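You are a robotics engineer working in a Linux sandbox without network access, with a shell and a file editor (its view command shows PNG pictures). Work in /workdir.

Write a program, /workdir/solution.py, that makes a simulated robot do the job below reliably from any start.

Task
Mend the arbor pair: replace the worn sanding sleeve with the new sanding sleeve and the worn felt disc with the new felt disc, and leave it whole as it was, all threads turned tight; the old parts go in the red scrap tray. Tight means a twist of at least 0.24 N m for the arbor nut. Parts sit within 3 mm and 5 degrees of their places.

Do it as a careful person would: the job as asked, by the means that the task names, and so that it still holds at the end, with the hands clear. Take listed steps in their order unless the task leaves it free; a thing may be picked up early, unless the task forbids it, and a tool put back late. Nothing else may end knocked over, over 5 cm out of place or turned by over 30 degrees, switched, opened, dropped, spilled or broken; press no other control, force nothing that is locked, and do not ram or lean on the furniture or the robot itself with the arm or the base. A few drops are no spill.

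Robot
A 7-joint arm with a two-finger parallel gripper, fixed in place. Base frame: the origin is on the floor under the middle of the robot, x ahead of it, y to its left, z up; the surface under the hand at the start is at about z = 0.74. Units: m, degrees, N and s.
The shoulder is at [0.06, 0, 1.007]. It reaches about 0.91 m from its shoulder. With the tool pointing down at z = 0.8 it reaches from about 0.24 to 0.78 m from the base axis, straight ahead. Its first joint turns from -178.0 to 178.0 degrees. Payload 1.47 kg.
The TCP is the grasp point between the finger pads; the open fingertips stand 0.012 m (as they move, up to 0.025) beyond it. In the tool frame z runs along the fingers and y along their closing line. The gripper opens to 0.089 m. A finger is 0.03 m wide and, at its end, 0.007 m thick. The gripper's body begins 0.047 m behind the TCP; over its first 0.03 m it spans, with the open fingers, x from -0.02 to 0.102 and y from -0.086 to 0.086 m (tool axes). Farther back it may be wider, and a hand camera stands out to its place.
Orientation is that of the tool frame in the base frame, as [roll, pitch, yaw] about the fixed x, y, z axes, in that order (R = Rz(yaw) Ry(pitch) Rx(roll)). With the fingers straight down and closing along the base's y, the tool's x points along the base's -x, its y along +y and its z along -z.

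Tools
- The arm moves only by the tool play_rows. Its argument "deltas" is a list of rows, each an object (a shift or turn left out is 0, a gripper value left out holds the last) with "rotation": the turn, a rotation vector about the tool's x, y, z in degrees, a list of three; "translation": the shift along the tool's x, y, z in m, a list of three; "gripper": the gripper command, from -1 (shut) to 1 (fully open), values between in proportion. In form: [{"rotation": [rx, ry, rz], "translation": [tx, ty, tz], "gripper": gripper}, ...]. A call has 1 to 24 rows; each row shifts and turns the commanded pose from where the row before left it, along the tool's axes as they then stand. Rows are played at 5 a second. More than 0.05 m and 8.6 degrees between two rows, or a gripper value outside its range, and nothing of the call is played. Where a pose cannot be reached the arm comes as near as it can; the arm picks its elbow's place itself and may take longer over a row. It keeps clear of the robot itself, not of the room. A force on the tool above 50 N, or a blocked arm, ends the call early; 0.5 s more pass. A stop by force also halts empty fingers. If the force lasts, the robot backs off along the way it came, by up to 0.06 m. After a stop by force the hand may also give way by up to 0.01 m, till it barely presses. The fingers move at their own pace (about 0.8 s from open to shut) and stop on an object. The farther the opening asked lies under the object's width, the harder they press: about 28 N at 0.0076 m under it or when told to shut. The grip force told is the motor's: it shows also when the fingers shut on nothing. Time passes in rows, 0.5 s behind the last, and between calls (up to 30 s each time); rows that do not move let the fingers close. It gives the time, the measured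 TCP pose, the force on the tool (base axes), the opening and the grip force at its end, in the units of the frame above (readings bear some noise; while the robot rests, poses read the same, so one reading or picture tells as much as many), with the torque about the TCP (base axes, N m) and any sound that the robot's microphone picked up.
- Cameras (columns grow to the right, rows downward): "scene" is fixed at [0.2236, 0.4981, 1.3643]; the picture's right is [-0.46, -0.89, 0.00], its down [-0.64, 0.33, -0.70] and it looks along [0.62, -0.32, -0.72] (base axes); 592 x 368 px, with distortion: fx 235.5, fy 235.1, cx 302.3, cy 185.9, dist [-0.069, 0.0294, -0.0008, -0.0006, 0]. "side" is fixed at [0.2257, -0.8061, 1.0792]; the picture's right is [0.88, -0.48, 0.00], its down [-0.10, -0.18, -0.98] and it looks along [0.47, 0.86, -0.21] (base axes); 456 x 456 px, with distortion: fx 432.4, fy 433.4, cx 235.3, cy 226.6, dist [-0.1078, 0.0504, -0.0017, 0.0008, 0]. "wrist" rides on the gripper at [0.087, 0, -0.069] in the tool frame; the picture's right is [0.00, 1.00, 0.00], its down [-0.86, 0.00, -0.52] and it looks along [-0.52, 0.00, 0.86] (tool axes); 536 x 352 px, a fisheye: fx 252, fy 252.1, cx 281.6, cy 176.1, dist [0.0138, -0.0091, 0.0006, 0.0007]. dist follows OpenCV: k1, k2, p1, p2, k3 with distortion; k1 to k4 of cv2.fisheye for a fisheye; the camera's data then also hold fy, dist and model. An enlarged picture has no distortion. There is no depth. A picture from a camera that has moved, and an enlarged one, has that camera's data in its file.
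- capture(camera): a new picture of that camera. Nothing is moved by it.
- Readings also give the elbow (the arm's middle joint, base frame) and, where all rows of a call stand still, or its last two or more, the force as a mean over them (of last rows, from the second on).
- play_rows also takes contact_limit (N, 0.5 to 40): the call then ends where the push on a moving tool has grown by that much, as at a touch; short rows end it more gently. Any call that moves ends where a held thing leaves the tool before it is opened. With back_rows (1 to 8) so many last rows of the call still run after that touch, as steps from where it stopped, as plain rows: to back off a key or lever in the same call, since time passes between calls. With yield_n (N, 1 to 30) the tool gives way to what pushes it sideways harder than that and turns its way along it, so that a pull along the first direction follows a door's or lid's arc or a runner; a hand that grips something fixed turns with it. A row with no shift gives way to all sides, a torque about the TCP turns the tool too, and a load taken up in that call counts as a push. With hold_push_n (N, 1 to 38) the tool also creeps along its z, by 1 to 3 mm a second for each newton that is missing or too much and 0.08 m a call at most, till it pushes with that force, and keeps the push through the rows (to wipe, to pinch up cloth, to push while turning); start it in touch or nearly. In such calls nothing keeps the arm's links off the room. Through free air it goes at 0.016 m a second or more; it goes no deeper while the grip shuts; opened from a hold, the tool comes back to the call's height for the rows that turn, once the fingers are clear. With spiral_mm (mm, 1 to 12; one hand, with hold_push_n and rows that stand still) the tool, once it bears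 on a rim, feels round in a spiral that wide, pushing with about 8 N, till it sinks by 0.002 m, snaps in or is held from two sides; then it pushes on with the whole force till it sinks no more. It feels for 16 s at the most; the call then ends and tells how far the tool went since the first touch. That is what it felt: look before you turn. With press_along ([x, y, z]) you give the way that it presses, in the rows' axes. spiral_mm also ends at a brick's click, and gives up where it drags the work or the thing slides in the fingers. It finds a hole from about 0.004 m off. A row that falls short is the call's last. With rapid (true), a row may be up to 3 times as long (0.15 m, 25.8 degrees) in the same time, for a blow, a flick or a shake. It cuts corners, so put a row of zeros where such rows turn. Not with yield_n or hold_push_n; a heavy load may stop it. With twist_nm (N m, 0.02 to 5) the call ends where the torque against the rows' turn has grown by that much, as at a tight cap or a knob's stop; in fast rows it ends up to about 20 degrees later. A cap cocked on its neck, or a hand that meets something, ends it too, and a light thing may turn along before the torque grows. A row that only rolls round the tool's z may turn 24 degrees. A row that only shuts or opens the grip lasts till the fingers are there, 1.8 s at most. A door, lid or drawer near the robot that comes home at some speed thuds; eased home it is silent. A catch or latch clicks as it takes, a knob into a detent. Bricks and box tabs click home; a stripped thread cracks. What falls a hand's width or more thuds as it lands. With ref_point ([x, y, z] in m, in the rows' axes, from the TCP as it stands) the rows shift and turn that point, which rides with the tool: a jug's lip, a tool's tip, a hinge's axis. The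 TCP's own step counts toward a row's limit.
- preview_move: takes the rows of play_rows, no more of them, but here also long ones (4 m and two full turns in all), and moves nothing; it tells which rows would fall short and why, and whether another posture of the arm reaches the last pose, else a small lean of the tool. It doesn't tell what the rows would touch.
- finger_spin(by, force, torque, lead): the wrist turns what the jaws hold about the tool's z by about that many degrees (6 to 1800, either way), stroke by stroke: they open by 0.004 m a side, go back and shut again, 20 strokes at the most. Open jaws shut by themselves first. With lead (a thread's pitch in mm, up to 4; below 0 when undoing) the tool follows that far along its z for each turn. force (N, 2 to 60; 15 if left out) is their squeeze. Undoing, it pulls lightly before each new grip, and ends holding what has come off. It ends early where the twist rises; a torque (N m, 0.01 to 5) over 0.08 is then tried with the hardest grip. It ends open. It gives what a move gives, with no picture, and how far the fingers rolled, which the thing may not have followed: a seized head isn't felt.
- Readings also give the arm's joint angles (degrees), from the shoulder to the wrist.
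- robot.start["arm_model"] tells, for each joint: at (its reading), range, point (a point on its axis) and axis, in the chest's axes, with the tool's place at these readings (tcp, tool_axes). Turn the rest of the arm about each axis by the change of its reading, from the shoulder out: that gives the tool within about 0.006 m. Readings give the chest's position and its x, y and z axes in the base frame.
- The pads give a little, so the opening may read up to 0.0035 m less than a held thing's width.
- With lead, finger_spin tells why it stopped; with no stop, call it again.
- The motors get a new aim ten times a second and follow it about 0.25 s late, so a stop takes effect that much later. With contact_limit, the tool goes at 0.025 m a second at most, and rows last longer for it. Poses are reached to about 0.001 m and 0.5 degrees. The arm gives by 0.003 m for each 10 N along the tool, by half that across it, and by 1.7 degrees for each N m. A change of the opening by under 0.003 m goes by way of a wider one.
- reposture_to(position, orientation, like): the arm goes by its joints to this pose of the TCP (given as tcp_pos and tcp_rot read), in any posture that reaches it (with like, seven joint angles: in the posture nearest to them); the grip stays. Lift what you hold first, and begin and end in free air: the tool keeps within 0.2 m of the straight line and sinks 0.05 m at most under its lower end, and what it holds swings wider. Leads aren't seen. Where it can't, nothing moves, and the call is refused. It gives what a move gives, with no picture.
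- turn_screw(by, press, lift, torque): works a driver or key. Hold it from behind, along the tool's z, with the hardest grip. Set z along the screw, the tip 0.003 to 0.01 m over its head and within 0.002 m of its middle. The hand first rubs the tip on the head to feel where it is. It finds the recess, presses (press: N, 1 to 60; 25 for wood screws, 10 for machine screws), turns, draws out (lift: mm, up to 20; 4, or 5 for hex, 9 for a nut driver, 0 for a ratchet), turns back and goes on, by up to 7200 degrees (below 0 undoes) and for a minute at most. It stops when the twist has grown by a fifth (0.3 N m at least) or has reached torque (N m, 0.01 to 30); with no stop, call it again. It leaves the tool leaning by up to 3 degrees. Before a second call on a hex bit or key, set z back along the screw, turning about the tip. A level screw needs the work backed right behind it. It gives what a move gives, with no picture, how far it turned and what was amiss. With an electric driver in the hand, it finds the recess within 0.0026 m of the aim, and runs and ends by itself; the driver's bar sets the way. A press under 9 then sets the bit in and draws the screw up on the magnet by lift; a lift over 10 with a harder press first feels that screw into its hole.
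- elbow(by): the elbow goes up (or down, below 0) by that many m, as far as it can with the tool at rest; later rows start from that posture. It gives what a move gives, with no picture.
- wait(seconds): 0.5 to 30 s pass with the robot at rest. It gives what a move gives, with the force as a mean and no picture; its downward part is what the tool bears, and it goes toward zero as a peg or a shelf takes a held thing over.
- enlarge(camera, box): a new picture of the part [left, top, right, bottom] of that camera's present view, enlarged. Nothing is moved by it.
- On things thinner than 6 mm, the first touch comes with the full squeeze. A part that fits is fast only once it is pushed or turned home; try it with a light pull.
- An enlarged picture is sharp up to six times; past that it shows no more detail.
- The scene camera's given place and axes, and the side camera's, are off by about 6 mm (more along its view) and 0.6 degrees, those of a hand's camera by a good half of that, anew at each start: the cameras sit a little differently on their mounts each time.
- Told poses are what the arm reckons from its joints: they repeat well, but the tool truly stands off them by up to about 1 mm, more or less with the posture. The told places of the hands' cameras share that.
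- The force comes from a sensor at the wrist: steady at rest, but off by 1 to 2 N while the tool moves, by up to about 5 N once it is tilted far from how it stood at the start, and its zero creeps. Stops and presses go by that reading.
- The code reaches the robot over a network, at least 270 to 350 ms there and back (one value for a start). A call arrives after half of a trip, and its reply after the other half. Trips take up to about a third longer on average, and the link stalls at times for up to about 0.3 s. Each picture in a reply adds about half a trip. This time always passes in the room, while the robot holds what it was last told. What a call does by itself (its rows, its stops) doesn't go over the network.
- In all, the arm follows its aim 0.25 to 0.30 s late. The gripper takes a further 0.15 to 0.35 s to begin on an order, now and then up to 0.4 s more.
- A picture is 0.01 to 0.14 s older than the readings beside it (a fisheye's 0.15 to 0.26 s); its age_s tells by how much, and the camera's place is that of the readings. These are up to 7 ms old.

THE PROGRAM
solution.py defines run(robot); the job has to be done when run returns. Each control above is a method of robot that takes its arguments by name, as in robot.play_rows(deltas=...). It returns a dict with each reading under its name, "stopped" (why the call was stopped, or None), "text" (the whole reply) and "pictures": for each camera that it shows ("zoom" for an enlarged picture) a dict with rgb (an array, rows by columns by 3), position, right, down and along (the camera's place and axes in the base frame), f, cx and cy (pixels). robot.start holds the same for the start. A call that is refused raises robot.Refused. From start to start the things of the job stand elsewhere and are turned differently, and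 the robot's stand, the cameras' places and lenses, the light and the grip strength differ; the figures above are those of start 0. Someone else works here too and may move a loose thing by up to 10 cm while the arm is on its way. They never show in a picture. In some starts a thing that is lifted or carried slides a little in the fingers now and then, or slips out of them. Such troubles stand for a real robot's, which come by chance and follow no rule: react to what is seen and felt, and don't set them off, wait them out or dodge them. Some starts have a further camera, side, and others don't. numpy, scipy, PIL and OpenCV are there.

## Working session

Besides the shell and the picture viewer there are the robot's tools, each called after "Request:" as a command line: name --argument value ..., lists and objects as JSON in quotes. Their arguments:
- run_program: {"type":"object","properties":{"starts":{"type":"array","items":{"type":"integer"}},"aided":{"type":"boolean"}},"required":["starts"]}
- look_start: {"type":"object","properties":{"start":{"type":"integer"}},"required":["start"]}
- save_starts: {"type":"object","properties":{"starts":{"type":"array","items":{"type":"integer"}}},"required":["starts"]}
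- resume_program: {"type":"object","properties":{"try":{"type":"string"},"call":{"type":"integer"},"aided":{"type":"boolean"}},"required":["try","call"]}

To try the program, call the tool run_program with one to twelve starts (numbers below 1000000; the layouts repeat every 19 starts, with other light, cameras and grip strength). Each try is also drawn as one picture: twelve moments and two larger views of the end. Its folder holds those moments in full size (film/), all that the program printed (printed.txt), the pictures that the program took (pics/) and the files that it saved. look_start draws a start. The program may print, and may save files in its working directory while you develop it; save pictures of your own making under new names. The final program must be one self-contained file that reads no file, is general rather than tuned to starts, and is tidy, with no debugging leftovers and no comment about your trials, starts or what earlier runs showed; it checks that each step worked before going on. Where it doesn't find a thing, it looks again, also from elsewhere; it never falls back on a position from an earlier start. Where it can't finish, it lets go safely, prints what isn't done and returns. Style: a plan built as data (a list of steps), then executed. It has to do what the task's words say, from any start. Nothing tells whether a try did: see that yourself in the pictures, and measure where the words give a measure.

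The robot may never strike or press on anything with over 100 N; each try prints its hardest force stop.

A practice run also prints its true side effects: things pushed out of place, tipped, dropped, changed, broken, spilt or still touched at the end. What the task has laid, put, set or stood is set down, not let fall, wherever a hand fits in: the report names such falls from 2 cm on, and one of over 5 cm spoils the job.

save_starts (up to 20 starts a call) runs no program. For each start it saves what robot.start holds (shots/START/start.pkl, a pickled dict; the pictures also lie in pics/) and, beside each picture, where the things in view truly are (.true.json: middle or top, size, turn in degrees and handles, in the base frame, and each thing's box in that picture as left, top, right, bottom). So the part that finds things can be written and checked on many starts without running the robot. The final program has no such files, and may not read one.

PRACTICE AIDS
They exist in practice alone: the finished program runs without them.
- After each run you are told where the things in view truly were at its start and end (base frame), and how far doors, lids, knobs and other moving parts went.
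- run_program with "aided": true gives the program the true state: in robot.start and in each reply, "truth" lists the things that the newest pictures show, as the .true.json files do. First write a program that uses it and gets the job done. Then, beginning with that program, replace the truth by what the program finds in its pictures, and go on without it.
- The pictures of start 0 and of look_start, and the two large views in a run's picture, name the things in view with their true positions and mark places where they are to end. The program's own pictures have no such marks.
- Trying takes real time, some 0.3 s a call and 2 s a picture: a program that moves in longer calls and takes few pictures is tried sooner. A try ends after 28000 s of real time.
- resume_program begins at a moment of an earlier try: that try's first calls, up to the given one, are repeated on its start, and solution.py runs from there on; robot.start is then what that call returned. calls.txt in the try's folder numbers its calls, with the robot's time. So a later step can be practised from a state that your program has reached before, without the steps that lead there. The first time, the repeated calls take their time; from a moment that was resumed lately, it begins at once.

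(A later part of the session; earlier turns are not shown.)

View /workdir/dev/all_scene0.png

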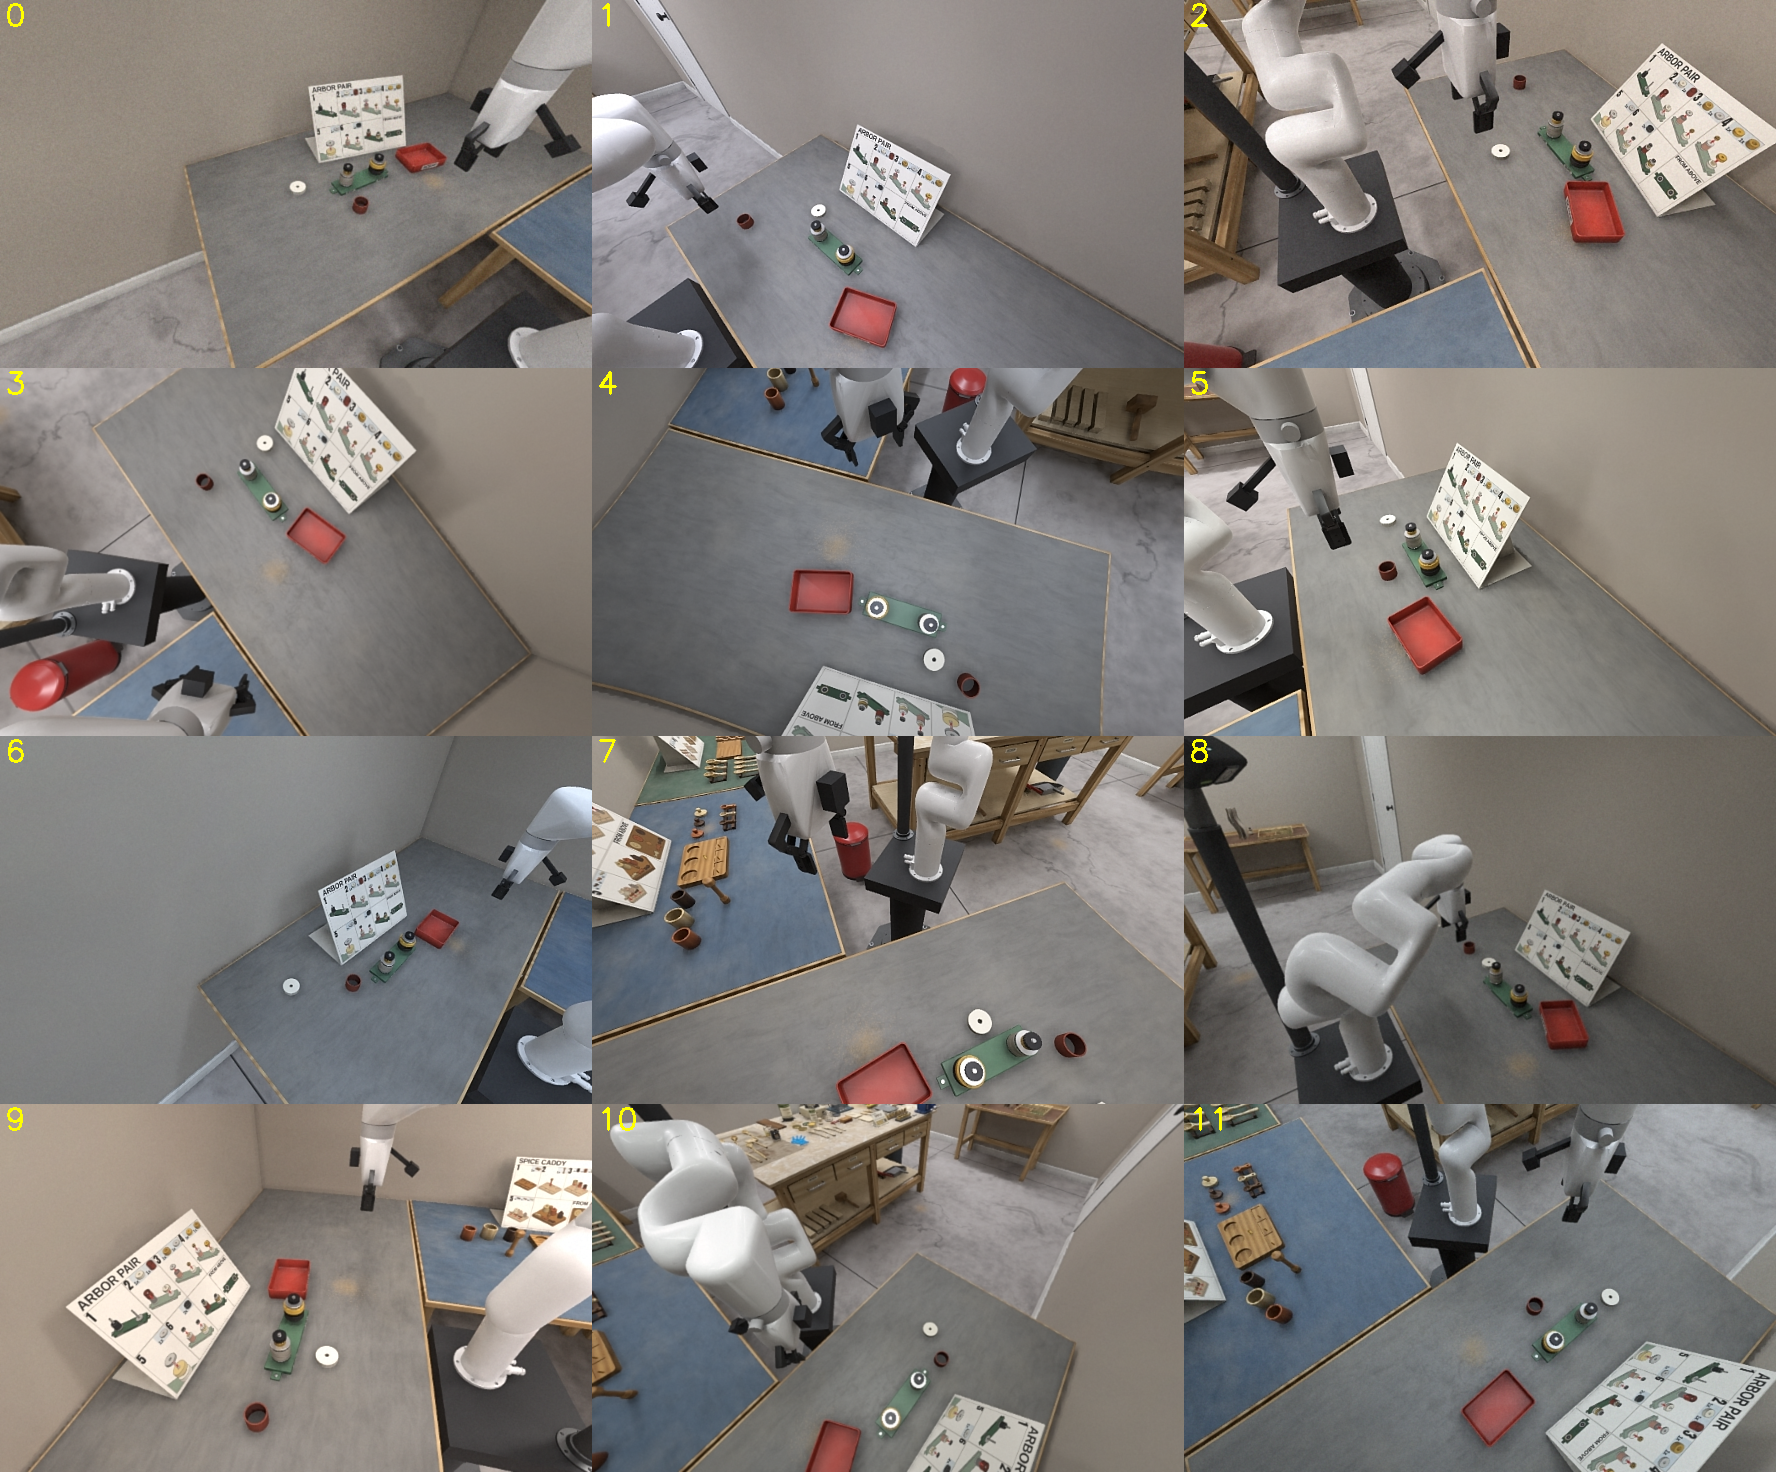

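View /workdir/dev/all_wrist0.png

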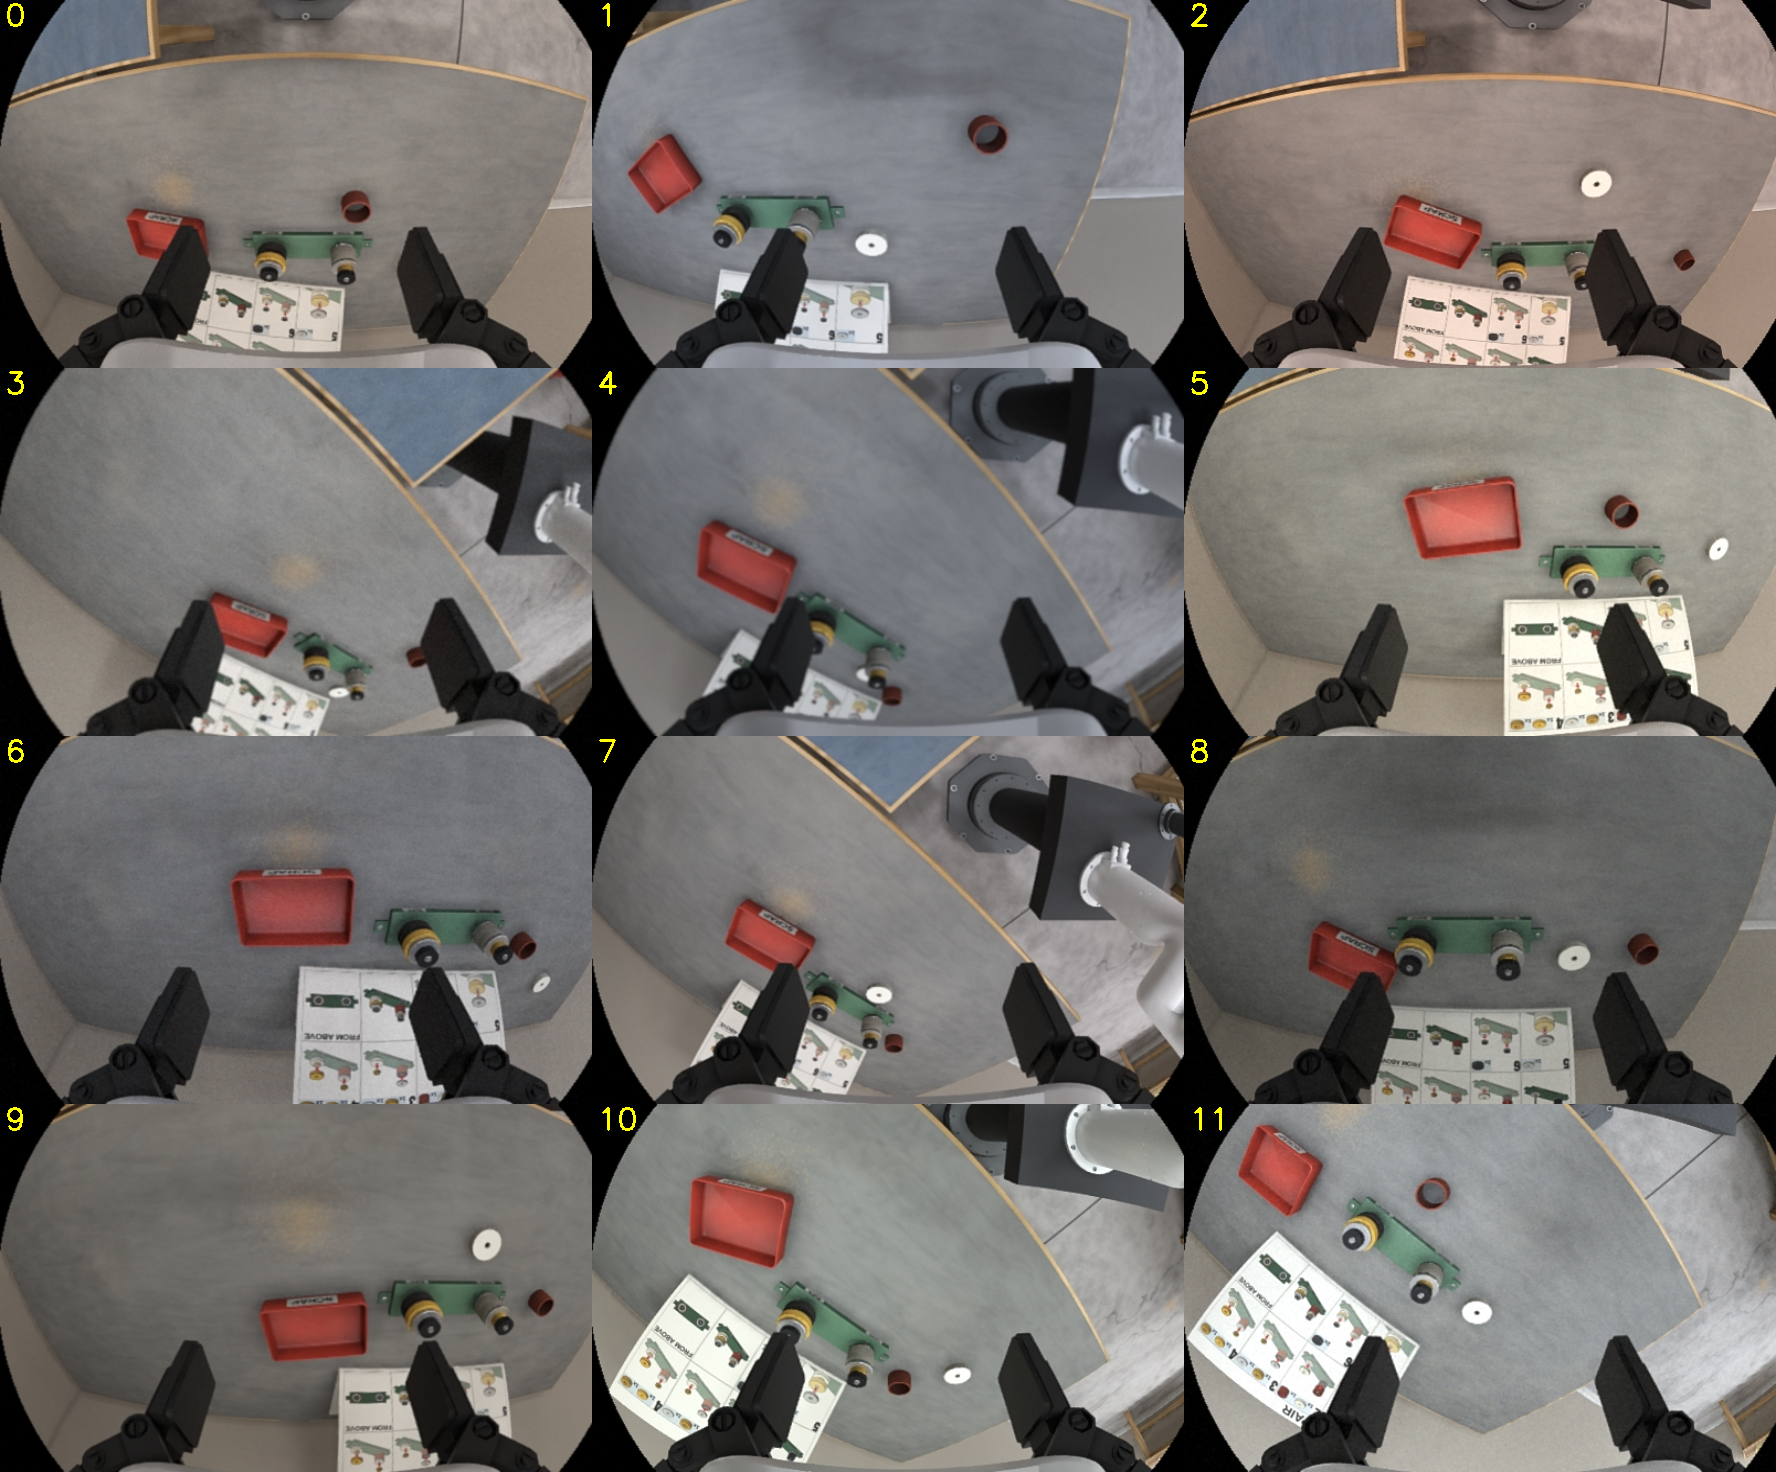

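```bash
cd /workdir; cat > dev/lib0.py <<'EOF'
import numpy as np, pickle, json
from scipy.spatial.transform import Rotation as Rot

def R_of(rpy): return Rot.from_euler('xyz', rpy, degrees=True).as_matrix()
def down(yaw, pitch=0):
    return (Rot.from_euler('z', yaw, degrees=True) * Rot.from_euler('y', -pitch, degrees=True)).as_matrix() @ np.diag([-1., 1, -1])

class Arm:
    def __init__(s, robot):
        s.r = robot; s.last = robot.start
        s.p = np.array(s.last['tcp_pos']); s.R = R_of(s.last['tcp_rot'])
    def rows(s, p, R, step=0.045, turn=8):
        rv = Rot.from_matrix(s.R.T @ R).as_rotvec()
        n = int(max(1, np.ceil(np.linalg.norm(p - s.p) / step), np.ceil(np.degrees(np.linalg.norm(rv)) / turn)))
        out = []; Rc = s.R
        for i in range(n):
            out.append({'translation': list(map(float, Rc.T @ (p - s.p) / n)), 'rotation': list(map(float, np.degrees(rv) / n))})
            Rc = Rc @ Rot.from_rotvec(rv / n).as_matrix()
        return out
    def go(s, p, R=None, step=0.045, **kw):
        p = np.array(p, float); R = s.R if R is None else R
        rows = s.rows(p, R, step)
        for i in range(0, len(rows), 24):
            s.last = s.r.play_rows(deltas=rows[i:i+24], **kw)
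        s.p, s.R = p, R
        return s.last
    def sync(s):
        s.p = np.array(s.last['tcp_pos']); s.R = R_of(s.last['tcp_rot'])
    def grip(s, g):
        s.last = s.r.play_rows(deltas=[{'gripper': g}]); return s.last
EOF
cat dev/lib0.py > solution.py; cat >> solution.py <<'EOF'

def run(robot):
    a = Arm(robot)
    print(robot.start.keys())
    r = a.go([0.56, -0.06+0.07, 0.95], down(0, 30))
    print(r['text']); print(r.keys(), r['pictures'].keys())
    r = robot.capture(camera='wrist'); print(r['text'])
    r = robot.enlarge(camera='wrist', box=[150, 150, 420, 330]); print(r['text'], {k:v for k,v in r['pictures']['zoom'].items() if k!='rgb'}, r['pictures']['zoom']['rgb'].shape)
    r = robot.enlarge(camera='side', box=[200, 220, 300, 320]); print(r['text'], {k:v for k,v in r['pictures']['zoom'].items() if k!='rgb'}, r['pictures']['zoom']['rgb'].shape)
    r = robot.enlarge(camera='scene', box=[295, 65, 415, 170])
    r = a.go([0.62, 0.01, 0.86], down(0, 40))
    r = robot.capture(camera='wrist'); print(r['text'])
    r = robot.enlarge(camera='wrist', box=[100, 80, 460, 300])
EOF
```

```text
(no output)
```

Request:
run_program --starts '[0]' --aided true

```text
start 0: the program ran to its end; ended at 7 s after 8 calls; force stops 0; side effects: none; picture: runs/002_start0/film.png
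truly, at the start (base frame, m): new sanding sleeve middle [0.598, 0.095, 0.759], turned -89.0 degrees; new felt disc middle [0.779, 0.243, 0.748], turned 67.0 degrees; waxed felt disc middle [0.71, -0.06, 0.804], turned -90.0 degrees; flange middle [0.71, 0.08, 0.81], turned -90.0 degrees; brass spacer middle [0.71, 0.08, 0.82], turned -90.0 degrees; flange middle [0.71, -0.06, 0.816], turned -90.0 degrees; brass spacer middle [0.71, -0.06, 0.79], turned -90.0 degrees; arbor nut middle [0.71, 0.08, 0.833], turned -90.0 degrees; arbor nut middle [0.71, -0.06, 0.827], turned -90.0 degrees; worn sanding sleeve middle [0.71, 0.08, 0.787], turned -90.0 degrees; worn felt disc middle [0.71, -0.06, 0.776], turned -90.0 degrees; arbor scrap top [0.693, -0.288, 0.744], turned -98.0 degrees
truly, at the end (base frame, m): new sanding sleeve middle [0.598, 0.095, 0.759], turned -89.0 degrees; new felt disc middle [0.779, 0.243, 0.748], turned 67.0 degrees; waxed felt disc middle [0.71, -0.06, 0.804], turned -90.0 degrees; flange middle [0.71, 0.08, 0.81], turned -90.0 degrees; brass spacer middle [0.71, 0.08, 0.82], turned -90.0 degrees; flange middle [0.71, -0.06, 0.816], turned -90.0 degrees; brass spacer middle [0.71, -0.06, 0.79], turned -90.0 degrees; arbor nut middle [0.71, 0.08, 0.833], turned -90.0 degrees; arbor nut middle [0.71, -0.06, 0.827], turned -90.0 degrees; worn sanding sleeve middle [0.71, 0.08, 0.787], turned -90.0 degrees; worn felt disc middle [0.71, -0.06, 0.776], turned -90.0 degrees; arbor scrap top [0.693, -0.288, 0.744], turned -98.0 degrees; red scrap tray middle [0.693, -0.288, 0.76], turned -98.0 degrees; leaflet middle [0.93, -0.124, 0.873], turned -100.0 degrees
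dict_keys(['stopped', 'text', 'time', 'tcp_pos', 'tcp_rot', 'wrist_force', 'torque', 'grip_width', 'finger_force', 'joint angles', 'elbow', 'chest position', 'chest axes', 'truth', 'pictures', 'arm_model'])
time: 2.0
tcp_pos: [0.5596, 0.0107, 0.9506]
tcp_rot: [179.9, 29.9, 179.9]
wrist_force: [0.0, 0.4, -0.5]
torque: [-0.05, -0.05, -0.04]
grip_width: 0.0887
finger_force: 0.0
joint angles: [84.6, -46.6, -75.9, 135.3, -73.6, 46.8, -128.9]
elbow: [0.0921, -0.2079, 1.2181]
joints allow a turn about the tool's z of: [340.0, -50.0]
chest position: [-0.0002, 0.0001, 1.0071]
chest axes: [[1.0, 0.0, 0.0], [0.0, 1.0, 0.0], [0.0, 0.0, 1.0]]
dict_keys(['stopped', 'text', 'time', 'tcp_pos', 'tcp_rot', 'wrist_force', 'torque', 'grip_width', 'finger_force', 'joint angles', 'elbow', "joints allow a turn about the tool's z of", 'chest position', 'chest axes', 'truth', 'pictures']) dict_keys([])
taken
1.54 times; it has an f, cx and cy of its own {'position': array([0.4495, 0.0106, 0.9662]), 'right': array([-6.0e-04,  1.0e+00, -1.5e-03]), 'down': array([0.482 , 0.0015, 0.8762]), 'along': array([ 8.762e-01, -2.000e-04, -4.820e-01]), 'f': 388.5, 'cx': 259.3, 'cy': 136.5, 'age_s': 0.184} (536, 536, 3)
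4.53 times; it has an f, cx and cy of its own {'position': array([ 0.2257, -0.8061,  1.0792]), 'right': array([ 0.8778, -0.479 ,  0.    ]), 'down': array([-0.1003, -0.1838, -0.9778]), 'along': array([ 0.4684,  0.8583, -0.2094]), 'f': 1958.1, 'cx': 160.8, 'cy': 30.0, 'age_s': 0.078} (456, 456, 3)
taken
```

```bash
cd /workdir; ls -R runs/002_start0; cat runs/002_start0/calls.txt
```

```text
runs/002_start0:
calls.txt
film
film.png
pics
printed.txt
solution.py

runs/002_start0/film:
00_0s.png
01_0s.png
02_0s.png
03_6s.png
04_6s.png
05_6s.png
06_6s.png
07_6s.png
08_6s.png
09_7s.png
10_7s.png
11_7s.png

runs/002_start0/pics:
000_scene.json
000_scene.png
000_side.json
000_side.png
000_wrist.json
000_wrist.png
002_wrist.json
002_wrist.png
003_zoom.json
003_zoom.png
004_zoom.json
004_zoom.png
005_zoom.json
005_zoom.png
008_wrist.json
008_wrist.png
009_zoom.json
009_zoom.png
1 2.0 s play_rows
2 2.5 s capture
3 3.1 s enlarge
4 3.6 s enlarge
5 4.3 s enlarge
6 6.0 s play_rows
7 6.3 s capture
8 6.9 s enlarge
```

```bash
cd /workdir; cat > dev/mont.py <<'EOF'
import sys,cv2,numpy as np
out=sys.argv[1]; cols=int(sys.argv[2]); size=int(sys.argv[3]); fs=sys.argv[4:]
ims=[]
for f in fs:
    i=cv2.imread(f); s=size/i.shape[1]
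    i=cv2.resize(i,None,fx=s,fy=s,interpolation=cv2.INTER_CUBIC if s>1 else cv2.INTER_AREA)
    cv2.putText(i,f.split('/')[-1][:-4],(4,14),0,0.45,(0,255,255),1); ims.append(i)
rows=[]
for k in range(0,len(ims),cols):
    sub=ims[k:k+cols]; h=max(i.shape[0] for i in sub)
    row=np.zeros((h,size*cols,3),np.uint8)
    for j,i in enumerate(sub): row[:i.shape[0],j*size:j*size+i.shape[1]]=i[:,:size]
    rows.append(row)
cv2.imwrite(out,np.vstack(rows))
EOF
P=runs/002_start0/pics; python3 dev/mont.py dev/m.png 2 750 $P/003_zoom.png $P/004_zoom.png $P/005_zoom.png $P/009_zoom.png
```

```text
(no output)
```

View /workdir/dev/m.png

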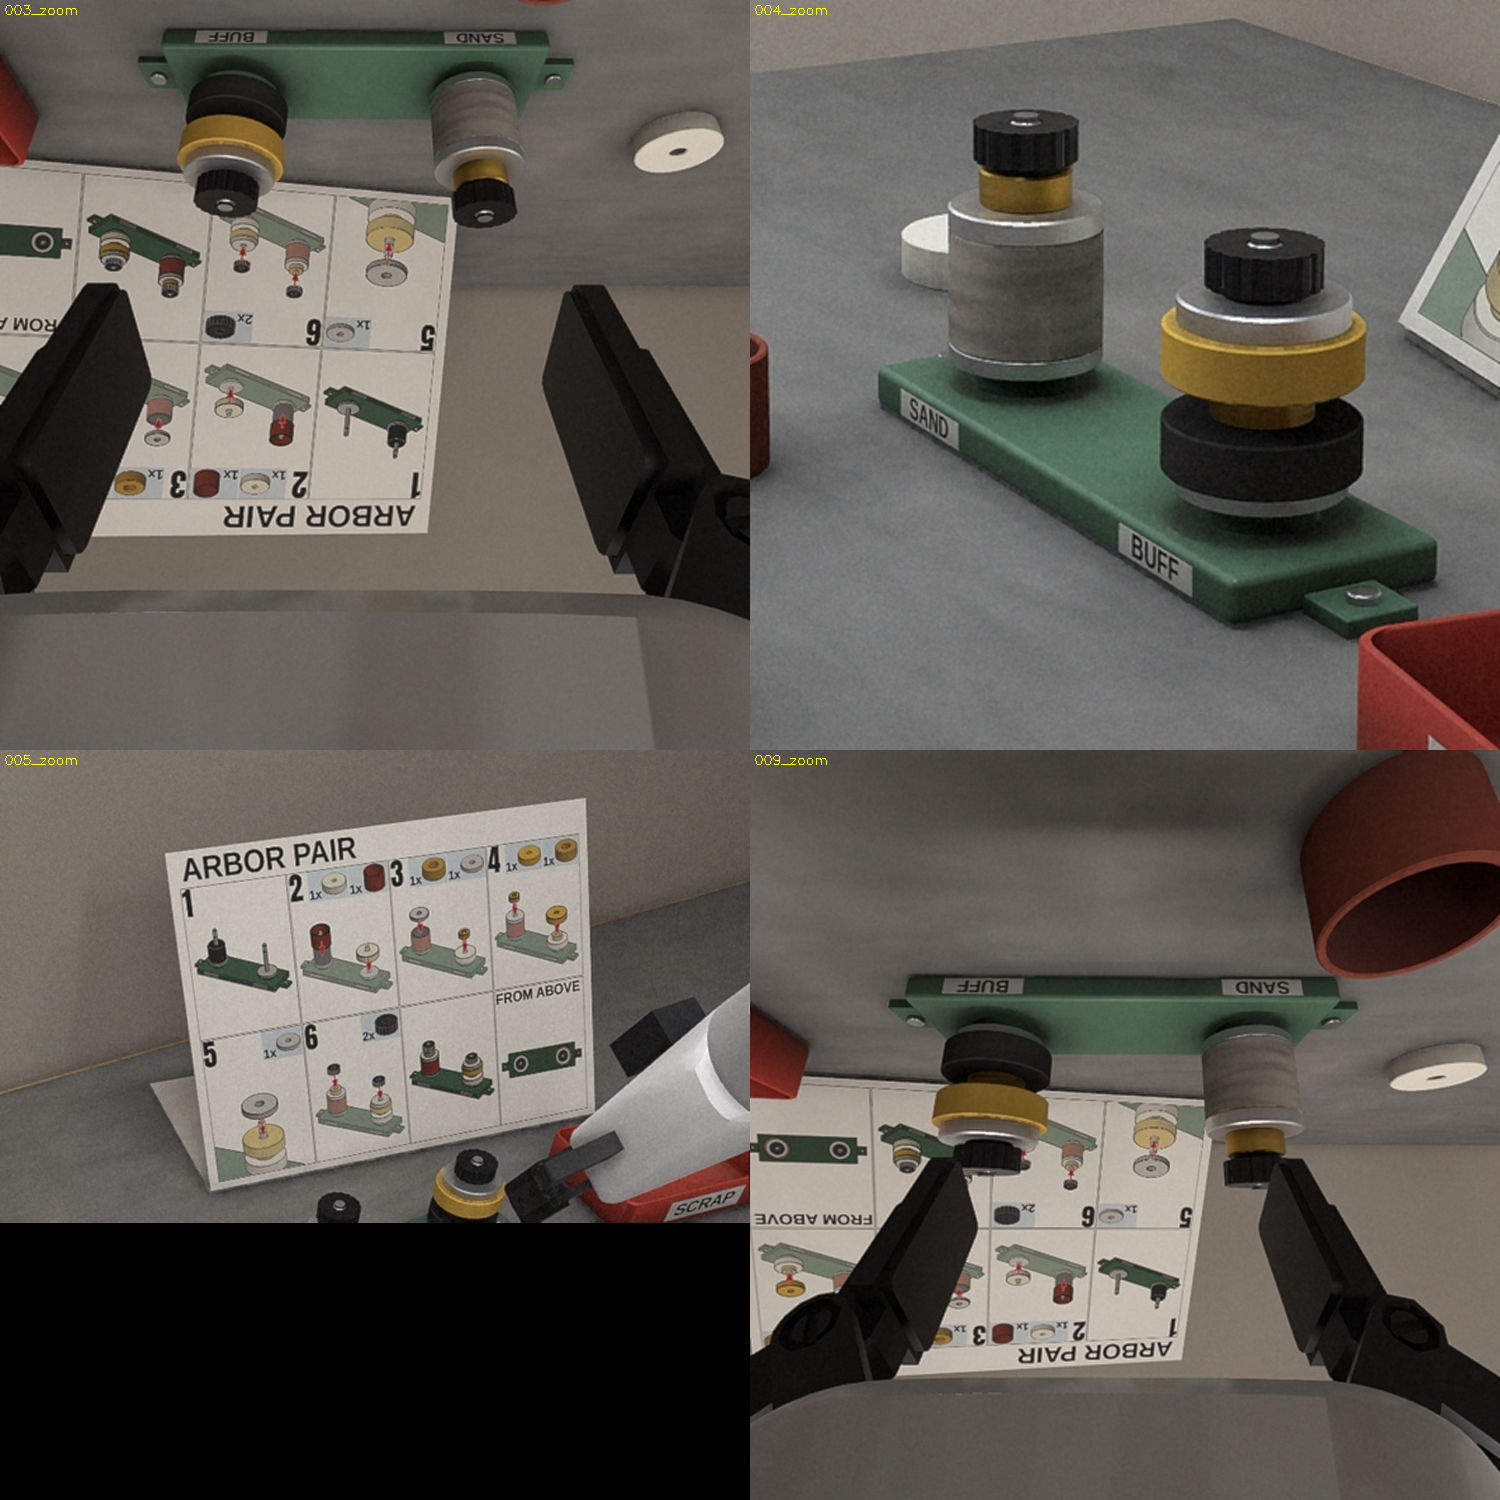

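```bash
cd /workdir; cat >> dev/lib0.py <<'EOF'
    def fine(s, p, R=None, n=3):
        p = np.array(p, float); R = s.R if R is None else R
        for i in range(n):
            s.sync(); s.go(p, R)
            e = np.array(s.last['tcp_pos']) - p
            er = np.degrees(Rot.from_matrix(R.T @ R_of(s.last['tcp_rot'])).as_rotvec())
            print('  fine', i, np.round(e*1000, 1), np.round(er, 2))
        return s.last
def show(tag, r):
    print(tag, 't', r['time'], r['tcp_pos'], r['tcp_rot'], 'F', r['wrist_force'], 'T', r['torque'], 'w', r['grip_width'], r['finger_force'], r['stopped'])
def truth(robot, cam='scene', names=None):
    r = robot.capture(camera=cam)
    t = r['truth']; t = t['things'] if isinstance(t, dict) else t
    for x in t:
        if names is None or any(n in x['name'] for n in names): print('   T', x['name'], x.get('centre'), x.get('yaw'), x.get('tilt'), x.get('foot_top_z'), x['size'])
    return t
EOF
cat dev/lib0.py > solution.py; cat >> solution.py <<'EOF'

def run(robot):
    a = Arm(robot)
    a.fine([0.5, -0.05, 0.80], down(0))
    for g in [1, 0.5, 0.3, 0.12, -0.2, -0.35, -1]:
        a.grip(g); show(f'g {g}', a.last)
        a.sync(); a.go([0.5,-0.05,0.772])
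        a.go([0.5, -0.05, 0.745], step=0.002, contact_limit=3); show('  touch', a.last)
        r = robot.wait(seconds=0.5); show('  wait', r)
        a.last = r; a.sync(); a.go([0.5,-0.05,0.78])
    print(a.last['text'])
    a.grip(0.3); a.go([0.5, -0.05, 0.9]); a.fine([0.71, 0.08, 0.9], down(0))
    robot.capture(camera='wrist')
    robot.enlarge(camera='wrist', box=[230, 150, 330, 250])
    a.fine([0.71, 0.08, 0.85], down(0), 2)
    r = robot.play_rows(deltas=[{'gripper': -1}]); show('shut', r); print(r['text'])
    robot.enlarge(camera='side', box=[200, 200, 290, 290])
    truth(robot, names=['nut'])
    r = robot.finger_spin(by=-360, force=30, torque=1.0, lead=-1.5); print(r['text'])
    truth(robot, names=['nut'])
    r = robot.finger_spin(by=-360, force=30, lead=-1.5); print(r['text'])
    truth(robot, names=['nut'])
    robot.enlarge(camera='side', box=[200, 200, 290, 290])
EOF
```

```text
(no output)
```

Request:
run_program --starts '[0]' --aided true

```text
start 0: the program ran to its end; ended at 147 s after 55 calls; force stops 0; side effects: none; picture: runs/003_start0/film.png
truly, at the start (base frame, m): new sanding sleeve middle [0.598, 0.095, 0.759], turned -89.0 degrees; new felt disc middle [0.779, 0.243, 0.748], turned 67.0 degrees; waxed felt disc middle [0.71, -0.06, 0.804], turned -90.0 degrees; flange middle [0.71, 0.08, 0.81], turned -90.0 degrees; brass spacer middle [0.71, 0.08, 0.82], turned -90.0 degrees; flange middle [0.71, -0.06, 0.816], turned -90.0 degrees; brass spacer middle [0.71, -0.06, 0.79], turned -90.0 degrees; arbor nut middle [0.71, 0.08, 0.833], turned -90.0 degrees; arbor nut middle [0.71, -0.06, 0.827], turned -90.0 degrees; worn sanding sleeve middle [0.71, 0.08, 0.787], turned -90.0 degrees; worn felt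 disc middle [0.71, -0.06, 0.776], turned -90.0 degrees; arbor scrap top [0.693, -0.288, 0.744], turned -98.0 degrees
truly, at the end (base frame, m): new sanding sleeve middle [0.598, 0.095, 0.759], turned -89.0 degrees; new felt disc middle [0.779, 0.243, 0.748], turned 67.0 degrees; waxed felt disc middle [0.71, -0.06, 0.804], turned -90.0 degrees; flange middle [0.71, 0.08, 0.81], turned -90.0 degrees; brass spacer middle [0.71, 0.08, 0.82], turned -90.0 degrees; flange middle [0.71, -0.06, 0.816], turned -90.0 degrees; brass spacer middle [0.71, -0.06, 0.79], turned -90.0 degrees; arbor nut middle [0.71, 0.08, 0.836], turned -91.0 degrees; arbor nut middle [0.71, -0.06, 0.827], turned -90.0 degrees; worn sanding sleeve middle [0.71, 0.08, 0.787], turned -90.0 degrees; worn felt disc middle [0.71, -0.06, 0.776], turned -90.0 degrees; arbor scrap top [0.693, -0.288, 0.744], turned -98.0 degrees; leaflet middle [0.93, -0.124, 0.873], turned -100.0 degrees; red scrap tray middle [0.693, -0.288, 0.76], turned -98.0 degrees
]
wrist_force: [0.0, 0.0, 0.1]
torque: [0.0, 0.0, 0.0]
grip_width: 0.0
finger_force: 22.6
joint angles: [99.1, -53.7, -102.0, 129.2, -66.0, 59.6, -142.1]
elbow: [0.1491, -0.2309, 1.172]
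joints allow a turn about the tool's z of: [350.0, -30.0]
chest position: [-0.0002, 0.0001, 1.0071]
chest axes: [[1.0, 0.0, 0.0], [0.0, 1.0, 0.0], [0.0, 0.0, 1.0]]
  fine 0 [ 0.2  0.4 -0.1] [-0.   0.1  0.1]
  fine 1 [0.1 1.1 0. ] [-0.  -0.1  0. ]
  fine 2 [-0.6  0.2 -0.1] [-0.  -0.1  0. ]
  fine 0 [ 0.1 -0.6 -0.2] [-0.2  0.3  0.1]
  fine 1 [ 0.3  0.  -0.4] [-0.  -0.3 -0.5]
shut t 72.9 [0.7102, 0.0798, 0.8497] [-179.9, 0.3, -179.5] F [0.0, 0.1, 0.1] T [-0.09, -0.03, 0.06] w 0.034 27.2 None
time: 72.9
tcp_pos: [0.7102, 0.0798, 0.8497]
tcp_rot: [-179.9, 0.3, -179.5]
wrist_force: [0.0, 0.1, 0.1]
mean force: [0.08, -0.27, 0.16]
torque: [-0.09, -0.03, 0.06]
grip_width: 0.034
finger_force: 27.2
joint angles: [150.4, -63.8, -112.8, 70.8, -57.5, 79.2, -147.7]
elbow: [0.32, -0.0919, 1.1179]
joints allow a turn about the tool's z of: [340.0, -30.0]
chest position: [-0.0002, 0.0001, 1.0071]
chest axes: [[1.0, 0.0, 0.0], [0.0, 1.0, 0.0], [0.0, 0.0, 1.0]]
   T arbor nut [0.71, 0.08, 0.833] -90.0 0 [0.826, 0.841] [0.034, 0.034, 0.015]
   T arbor nut [0.71, -0.06, 0.827] -90.0 0 [0.82, 0.835] [0.034, 0.034, 0.015]
time: 109.1
tcp_pos: [0.7099, 0.0795, 0.8513]
tcp_rot: [179.7, 0.0, -180.0]
wrist_force: [0.3, -0.2, -0.1]
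mean force: [0.06, -0.07, -0.13]
torque: [0.03, 0.04, -0.01]
grip_width: 0.0507
finger_force: 0.0
joint angles: [148.3, -70.5, -102.5, 69.7, -67.0, 85.5, -145.0]
elbow: [0.325, -0.104, 1.0939]
chest position: [-0.0002, 0.0001, 1.0071]
chest axes: [[1.0, 0.0, 0.0], [0.0, 1.0, 0.0], [0.0, 0.0, 1.0]]
fingers rolled: -360.0
strokes: 3
   T arbor nut [0.71, 0.08, 0.835] -91.0 0 [0.827, 0.842] [0.034, 0.034, 0.015]
   T arbor nut [0.71, -0.06, 0.827] -90.0 0 [0.82, 0.835] [0.034, 0.034, 0.015]
time: 145.4
tcp_pos: [0.7101, 0.0798, 0.853]
tcp_rot: [-179.9, -0.4, -179.9]
wrist_force: [0.0, -0.1, 0.0]
mean force: [0.03, -0.07, -0.04]
torque: [0.01, -0.01, 0.0]
grip_width: 0.0507
finger_force: 0.0
joint angles: [148.6, -72.3, -99.8, 68.6, -69.8, 88.1, -144.8]
elbow: [0.3279, -0.103, 1.088]
chest position: [-0.0002, 0.0001, 1.0071]
chest axes: [[1.0, 0.0, 0.0], [0.0, 1.0, 0.0], [0.0, 0.0, 1.0]]
fingers rolled: -360.0
strokes: 3
   T arbor nut [0.71, 0.08, 0.836] -91.0 0 [0.829, 0.844] [0.034, 0.034, 0.015]
   T arbor nut [0.71, -0.06, 0.827] -90.0 0 [0.82, 0.835] [0.034, 0.034, 0.015]
```

```bash
cd /workdir; head -40 runs/003_start0/printed.txt; ls runs/003_start0/pics; P=runs/003_start0/pics; python3 dev/mont.py dev/m.png 2 650 $(ls $P/*wrist.png | tail -1) $P/*zoom.png
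```

```text
  fine 0 [-0.1  0.2  0.5] [-0.   0.2  0. ]
  fine 1 [-0.2  0.2  0.3] [0.  0.  0.1]
  fine 2 [-0.1  0.2  0.3] [0.  0.  0.1]
g 1 t 5.6 [0.4999, -0.0498, 0.8003] [-180.0, 0.0, 179.9] F [0.0, 0.0, 0.1] T [-0.01, 0.0, 0.0] w 0.0887 0.0 None
  touch t 10.2 [0.5003, -0.0501, 0.7524] [-180.0, 0.0, 179.9] F [-0.1, -0.2, 0.2] T [0.01, 0.0, -0.01] w 0.0887 0.2 stopped in row 12: the force on the tool changed by as much as was asked; the commanded pose now lies on the row's line, as far along as the tool got
  wait t 11.6 [0.5003, -0.05, 0.7524] [-180.0, 0.0, -180.0] F [-0.2, -0.1, 0.2] T [-0.01, -0.03, 0.01] w 0.0887 0.2 None
g 0.5 t 14.4 [0.4995, -0.0499, 0.7797] [-180.0, 0.0, -180.0] F [0.0, -0.1, -0.4] T [0.01, 0.0, -0.01] w 0.0666 0.1 None
  touch t 18.4 [0.5004, -0.0507, 0.7596] [-180.0, 0.0, 179.9] F [0.0, -0.3, 0.5] T [0.02, 0.01, -0.01] w 0.0666 0.4 stopped in row 9: the force on the tool changed by as much as was asked; the commanded pose now lies on the row's line, as far along as the tool got
  wait t 19.8 [0.5004, -0.0506, 0.7596] [-180.0, 0.0, -180.0] F [0.0, -0.3, 0.2] T [0.03, 0.0, 0.0] w 0.0666 0.0 None
g 0.3 t 22.6 [0.5001, -0.0502, 0.7798] [-180.0, 0.0, -180.0] F [0.0, -0.1, -0.2] T [0.01, 0.0, 0.0] w 0.0581 0.1 None
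  touch t 26.3 [0.5008, -0.0495, 0.7617] [-180.0, 0.0, -180.0] F [-0.4, 0.0, 0.6] T [-0.01, -0.04, 0.0] w 0.0581 0.0 stopped in row 8: the force on the tool changed by as much as was asked; the commanded pose now lies on the row's line, as far along as the tool got
  wait t 27.7 [0.5008, -0.0494, 0.7617] [-180.0, 0.0, -180.0] F [-0.1, -0.1, 0.1] T [0.01, -0.02, 0.0] w 0.0581 0.1 None
g 0.12 t 30.4 [0.4991, -0.0506, 0.7797] [-180.0, 0.2, -180.0] F [-0.1, 0.1, -0.2] T [-0.01, -0.01, -0.01] w 0.05 0.0 None
  touch t 33.9 [0.4998, -0.0495, 0.7632] [-180.0, 0.2, -180.0] F [0.2, 0.0, 0.5] T [-0.01, 0.03, 0.0] w 0.05 0.1 stopped in row 7: the force on the tool changed by as much as was asked; the commanded pose now lies on the row's line, as far along as the tool got
  wait t 35.3 [0.4998, -0.0496, 0.7632] [-180.0, 0.2, -180.0] F [0.4, 0.3, 0.3] T [-0.03, 0.04, 0.0] w 0.05 0.0 None
g -0.2 t 38.4 [0.4999, -0.0498, 0.7798] [-180.0, 0.2, -180.0] F [0.1, 0.1, 0.0] T [-0.02, 0.02, -0.01] w 0.036 0.0 None
  touch t 41.5 [0.5005, -0.05, 0.7647] [-180.0, 0.1, -180.0] F [0.1, 0.0, 0.4] T [0.0, 0.0, 0.0] w 0.036 0.0 stopped in row 6: the force on the tool changed by as much as was asked; the commanded pose now lies on the row's line, as far along as the tool got
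  wait t 42.9 [0.5003, -0.0501, 0.7647] [-180.0, 0.2, -180.0] F [-0.3, 0.1, 0.3] T [0.01, -0.04, 0.0] w 0.036 0.0 None
g -0.35 t 45.7 [0.5004, -0.0499, 0.7793] [-180.0, 0.1, -180.0] F [0.1, -0.2, 0.0] T [0.03, 0.01, 0.0] w 0.0289 0.0 None
  touch t 49.0 [0.5002, -0.0497, 0.7652] [-180.0, 0.1, -180.0] F [-0.2, 0.1, 0.3] T [-0.02, -0.01, -0.01] w 0.0289 0.0 stopped in row 6: the force on the tool changed by as much as was asked; the commanded pose now lies on the row's line, as far along as the tool got
  wait t 50.3 [0.5001, -0.0497, 0.7652] [-180.0, 0.1, -180.0] F [0.0, 0.0, 0.1] T [-0.01, 0.0, 0.0] w 0.0289 0.1 None
g -1 t 53.2 [0.4999, -0.0505, 0.7797] [-180.0, 0.1, -180.0] F [0.0, 0.2, 0.0] T [-0.03, 0.01, 0.0] w 0.0 23.2 None
  touch t 56.5 [0.5003, -0.0498, 0.7645] [-180.0, 0.1, -180.0] F [0.2, 0.0, 0.6] T [0.0, 0.02, 0.01] w 0.0 22.6 stopped in row 6: the force on the tool changed by as much as was asked; the commanded pose now lies on the row's line, as far along as the tool got
  wait t 57.9 [0.5001, -0.0499, 0.7645] [-180.0, 0.1, -180.0] F [0.0, 0.0, 0.4] T [-0.01, 0.0, 0.0] w 0.0 22.8 None
time: 59.0
tcp_pos: [0.4996, -0.0499, 0.7796]
tcp_rot: [-179.9, 0.2, -180.0]
wrist_force: [0.0, 0.0, 0.1]
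torque: [0.0, 0.0, 0.0]
grip_width: 0.0
finger_force: 22.6
joint angles: [99.1, -53.7, -102.0, 129.2, -66.0, 59.6, -142.1]
elbow: [0.1491, -0.2309, 1.172]
joints allow a turn about the tool's z of: [350.0, -30.0]
chest position: [-0.0002, 0.0001, 1.0071]
chest axes: [[1.0, 0.0, 0.0], [0.0, 1.0, 0.0], [0.0, 0.0, 1.0]]
  fine 0 [ 0.2  0.4 -0.1] [-0.   0.1  0.1]
  fine 1 [0.1 1.1 0. ] [-0.  -0.1  0. ]
  fine 2 [-0.6  0.2 -0.1] [-0.  -0.1  0. ]
  fine 0 [ 0.1 -0.6 -0.2] [-0.2  0.3  0.1]
000_scene.json
000_scene.png
000_side.json
000_side.png
000_wrist.json
000_wrist.png
055_wrist.json
055_wrist.png
056_zoom.json
056_zoom.png
062_zoom.json
062_zoom.png
063_scene.json
063_scene.png
066_scene.json
066_scene.png
069_scene.json
069_scene.png
070_zoom.json
070_zoom.png
```

View /workdir/dev/m.png

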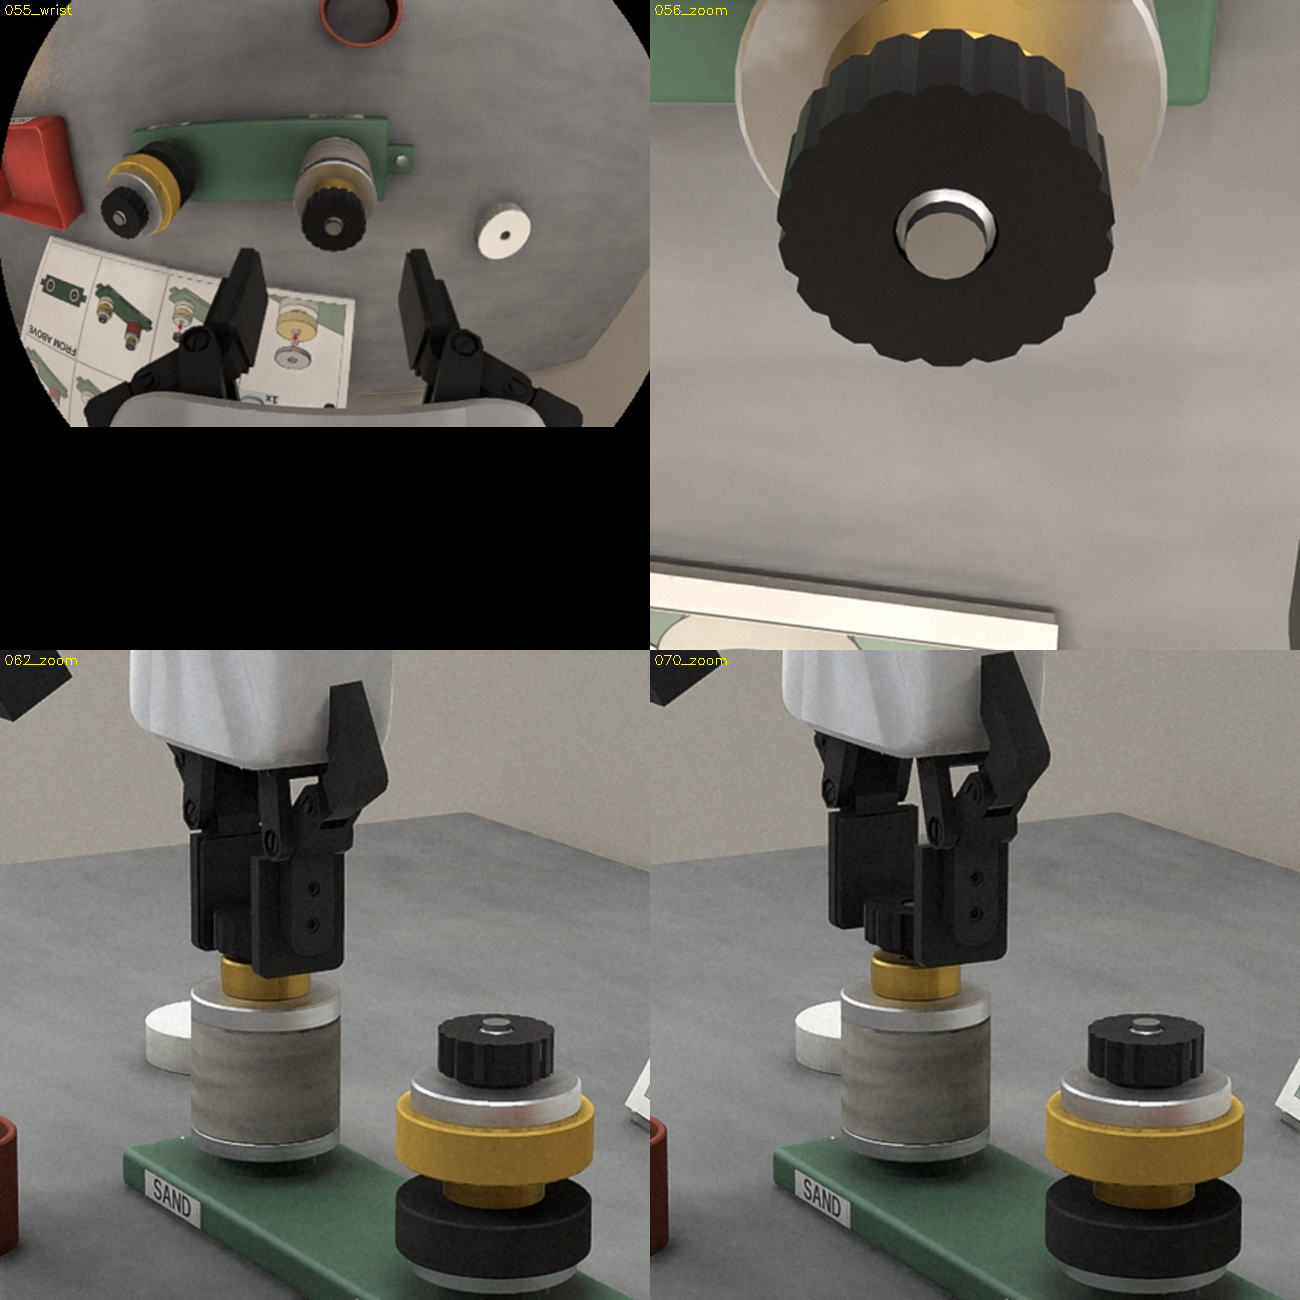

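```bash
cd /workdir; cat dev/lib0.py > solution.py; cat >> solution.py <<'EOF'

def run(robot):
    a = Arm(robot)
    for i in range(9):
        r = robot.finger_spin(by=-360, force=20, lead=-1.5); show('spin', r); print({k: v for k, v in r.items() if k in ('fingers rolled', 'strokes')}, r['text'].split('chest axes')[1][60:])
        truth(robot, names=['nut'])
        if r['finger_force'] > 3: break
    print(r['text'])
    a.last = r; a.sync()
    robot.enlarge(camera='side', box=[200, 200, 290, 290])
    a.go(a.p + [0, 0, 0.03]); show('lift', a.last)
    truth(robot, names=['nut'])
    robot.enlarge(camera='side', box=[200, 190, 290, 280])
    robot.enlarge(camera='wrist', box=[200, 150, 360, 310])
    a.go([0.6, -0.05, 0.89]); a.go([0.6, -0.05, 0.775]); a.go([0.6,-0.05,0.76], step=0.002, contact_limit=3); show('down', a.last); a.sync()
    a.grip(0.3); a.go([0.6,-0.05,0.9])
    truth(robot, names=['nut'])
    for i in range(6):
        a.go([0.61,-0.05,0.9]); show('A', a.last); a.go([0.6,-0.05,0.9]); show('B', a.last)
    a.go([0.71, 0.08, 0.9])
    robot.enlarge(camera='wrist', box=[230, 130, 330, 230])
EOF
```

```text
(no output)
```

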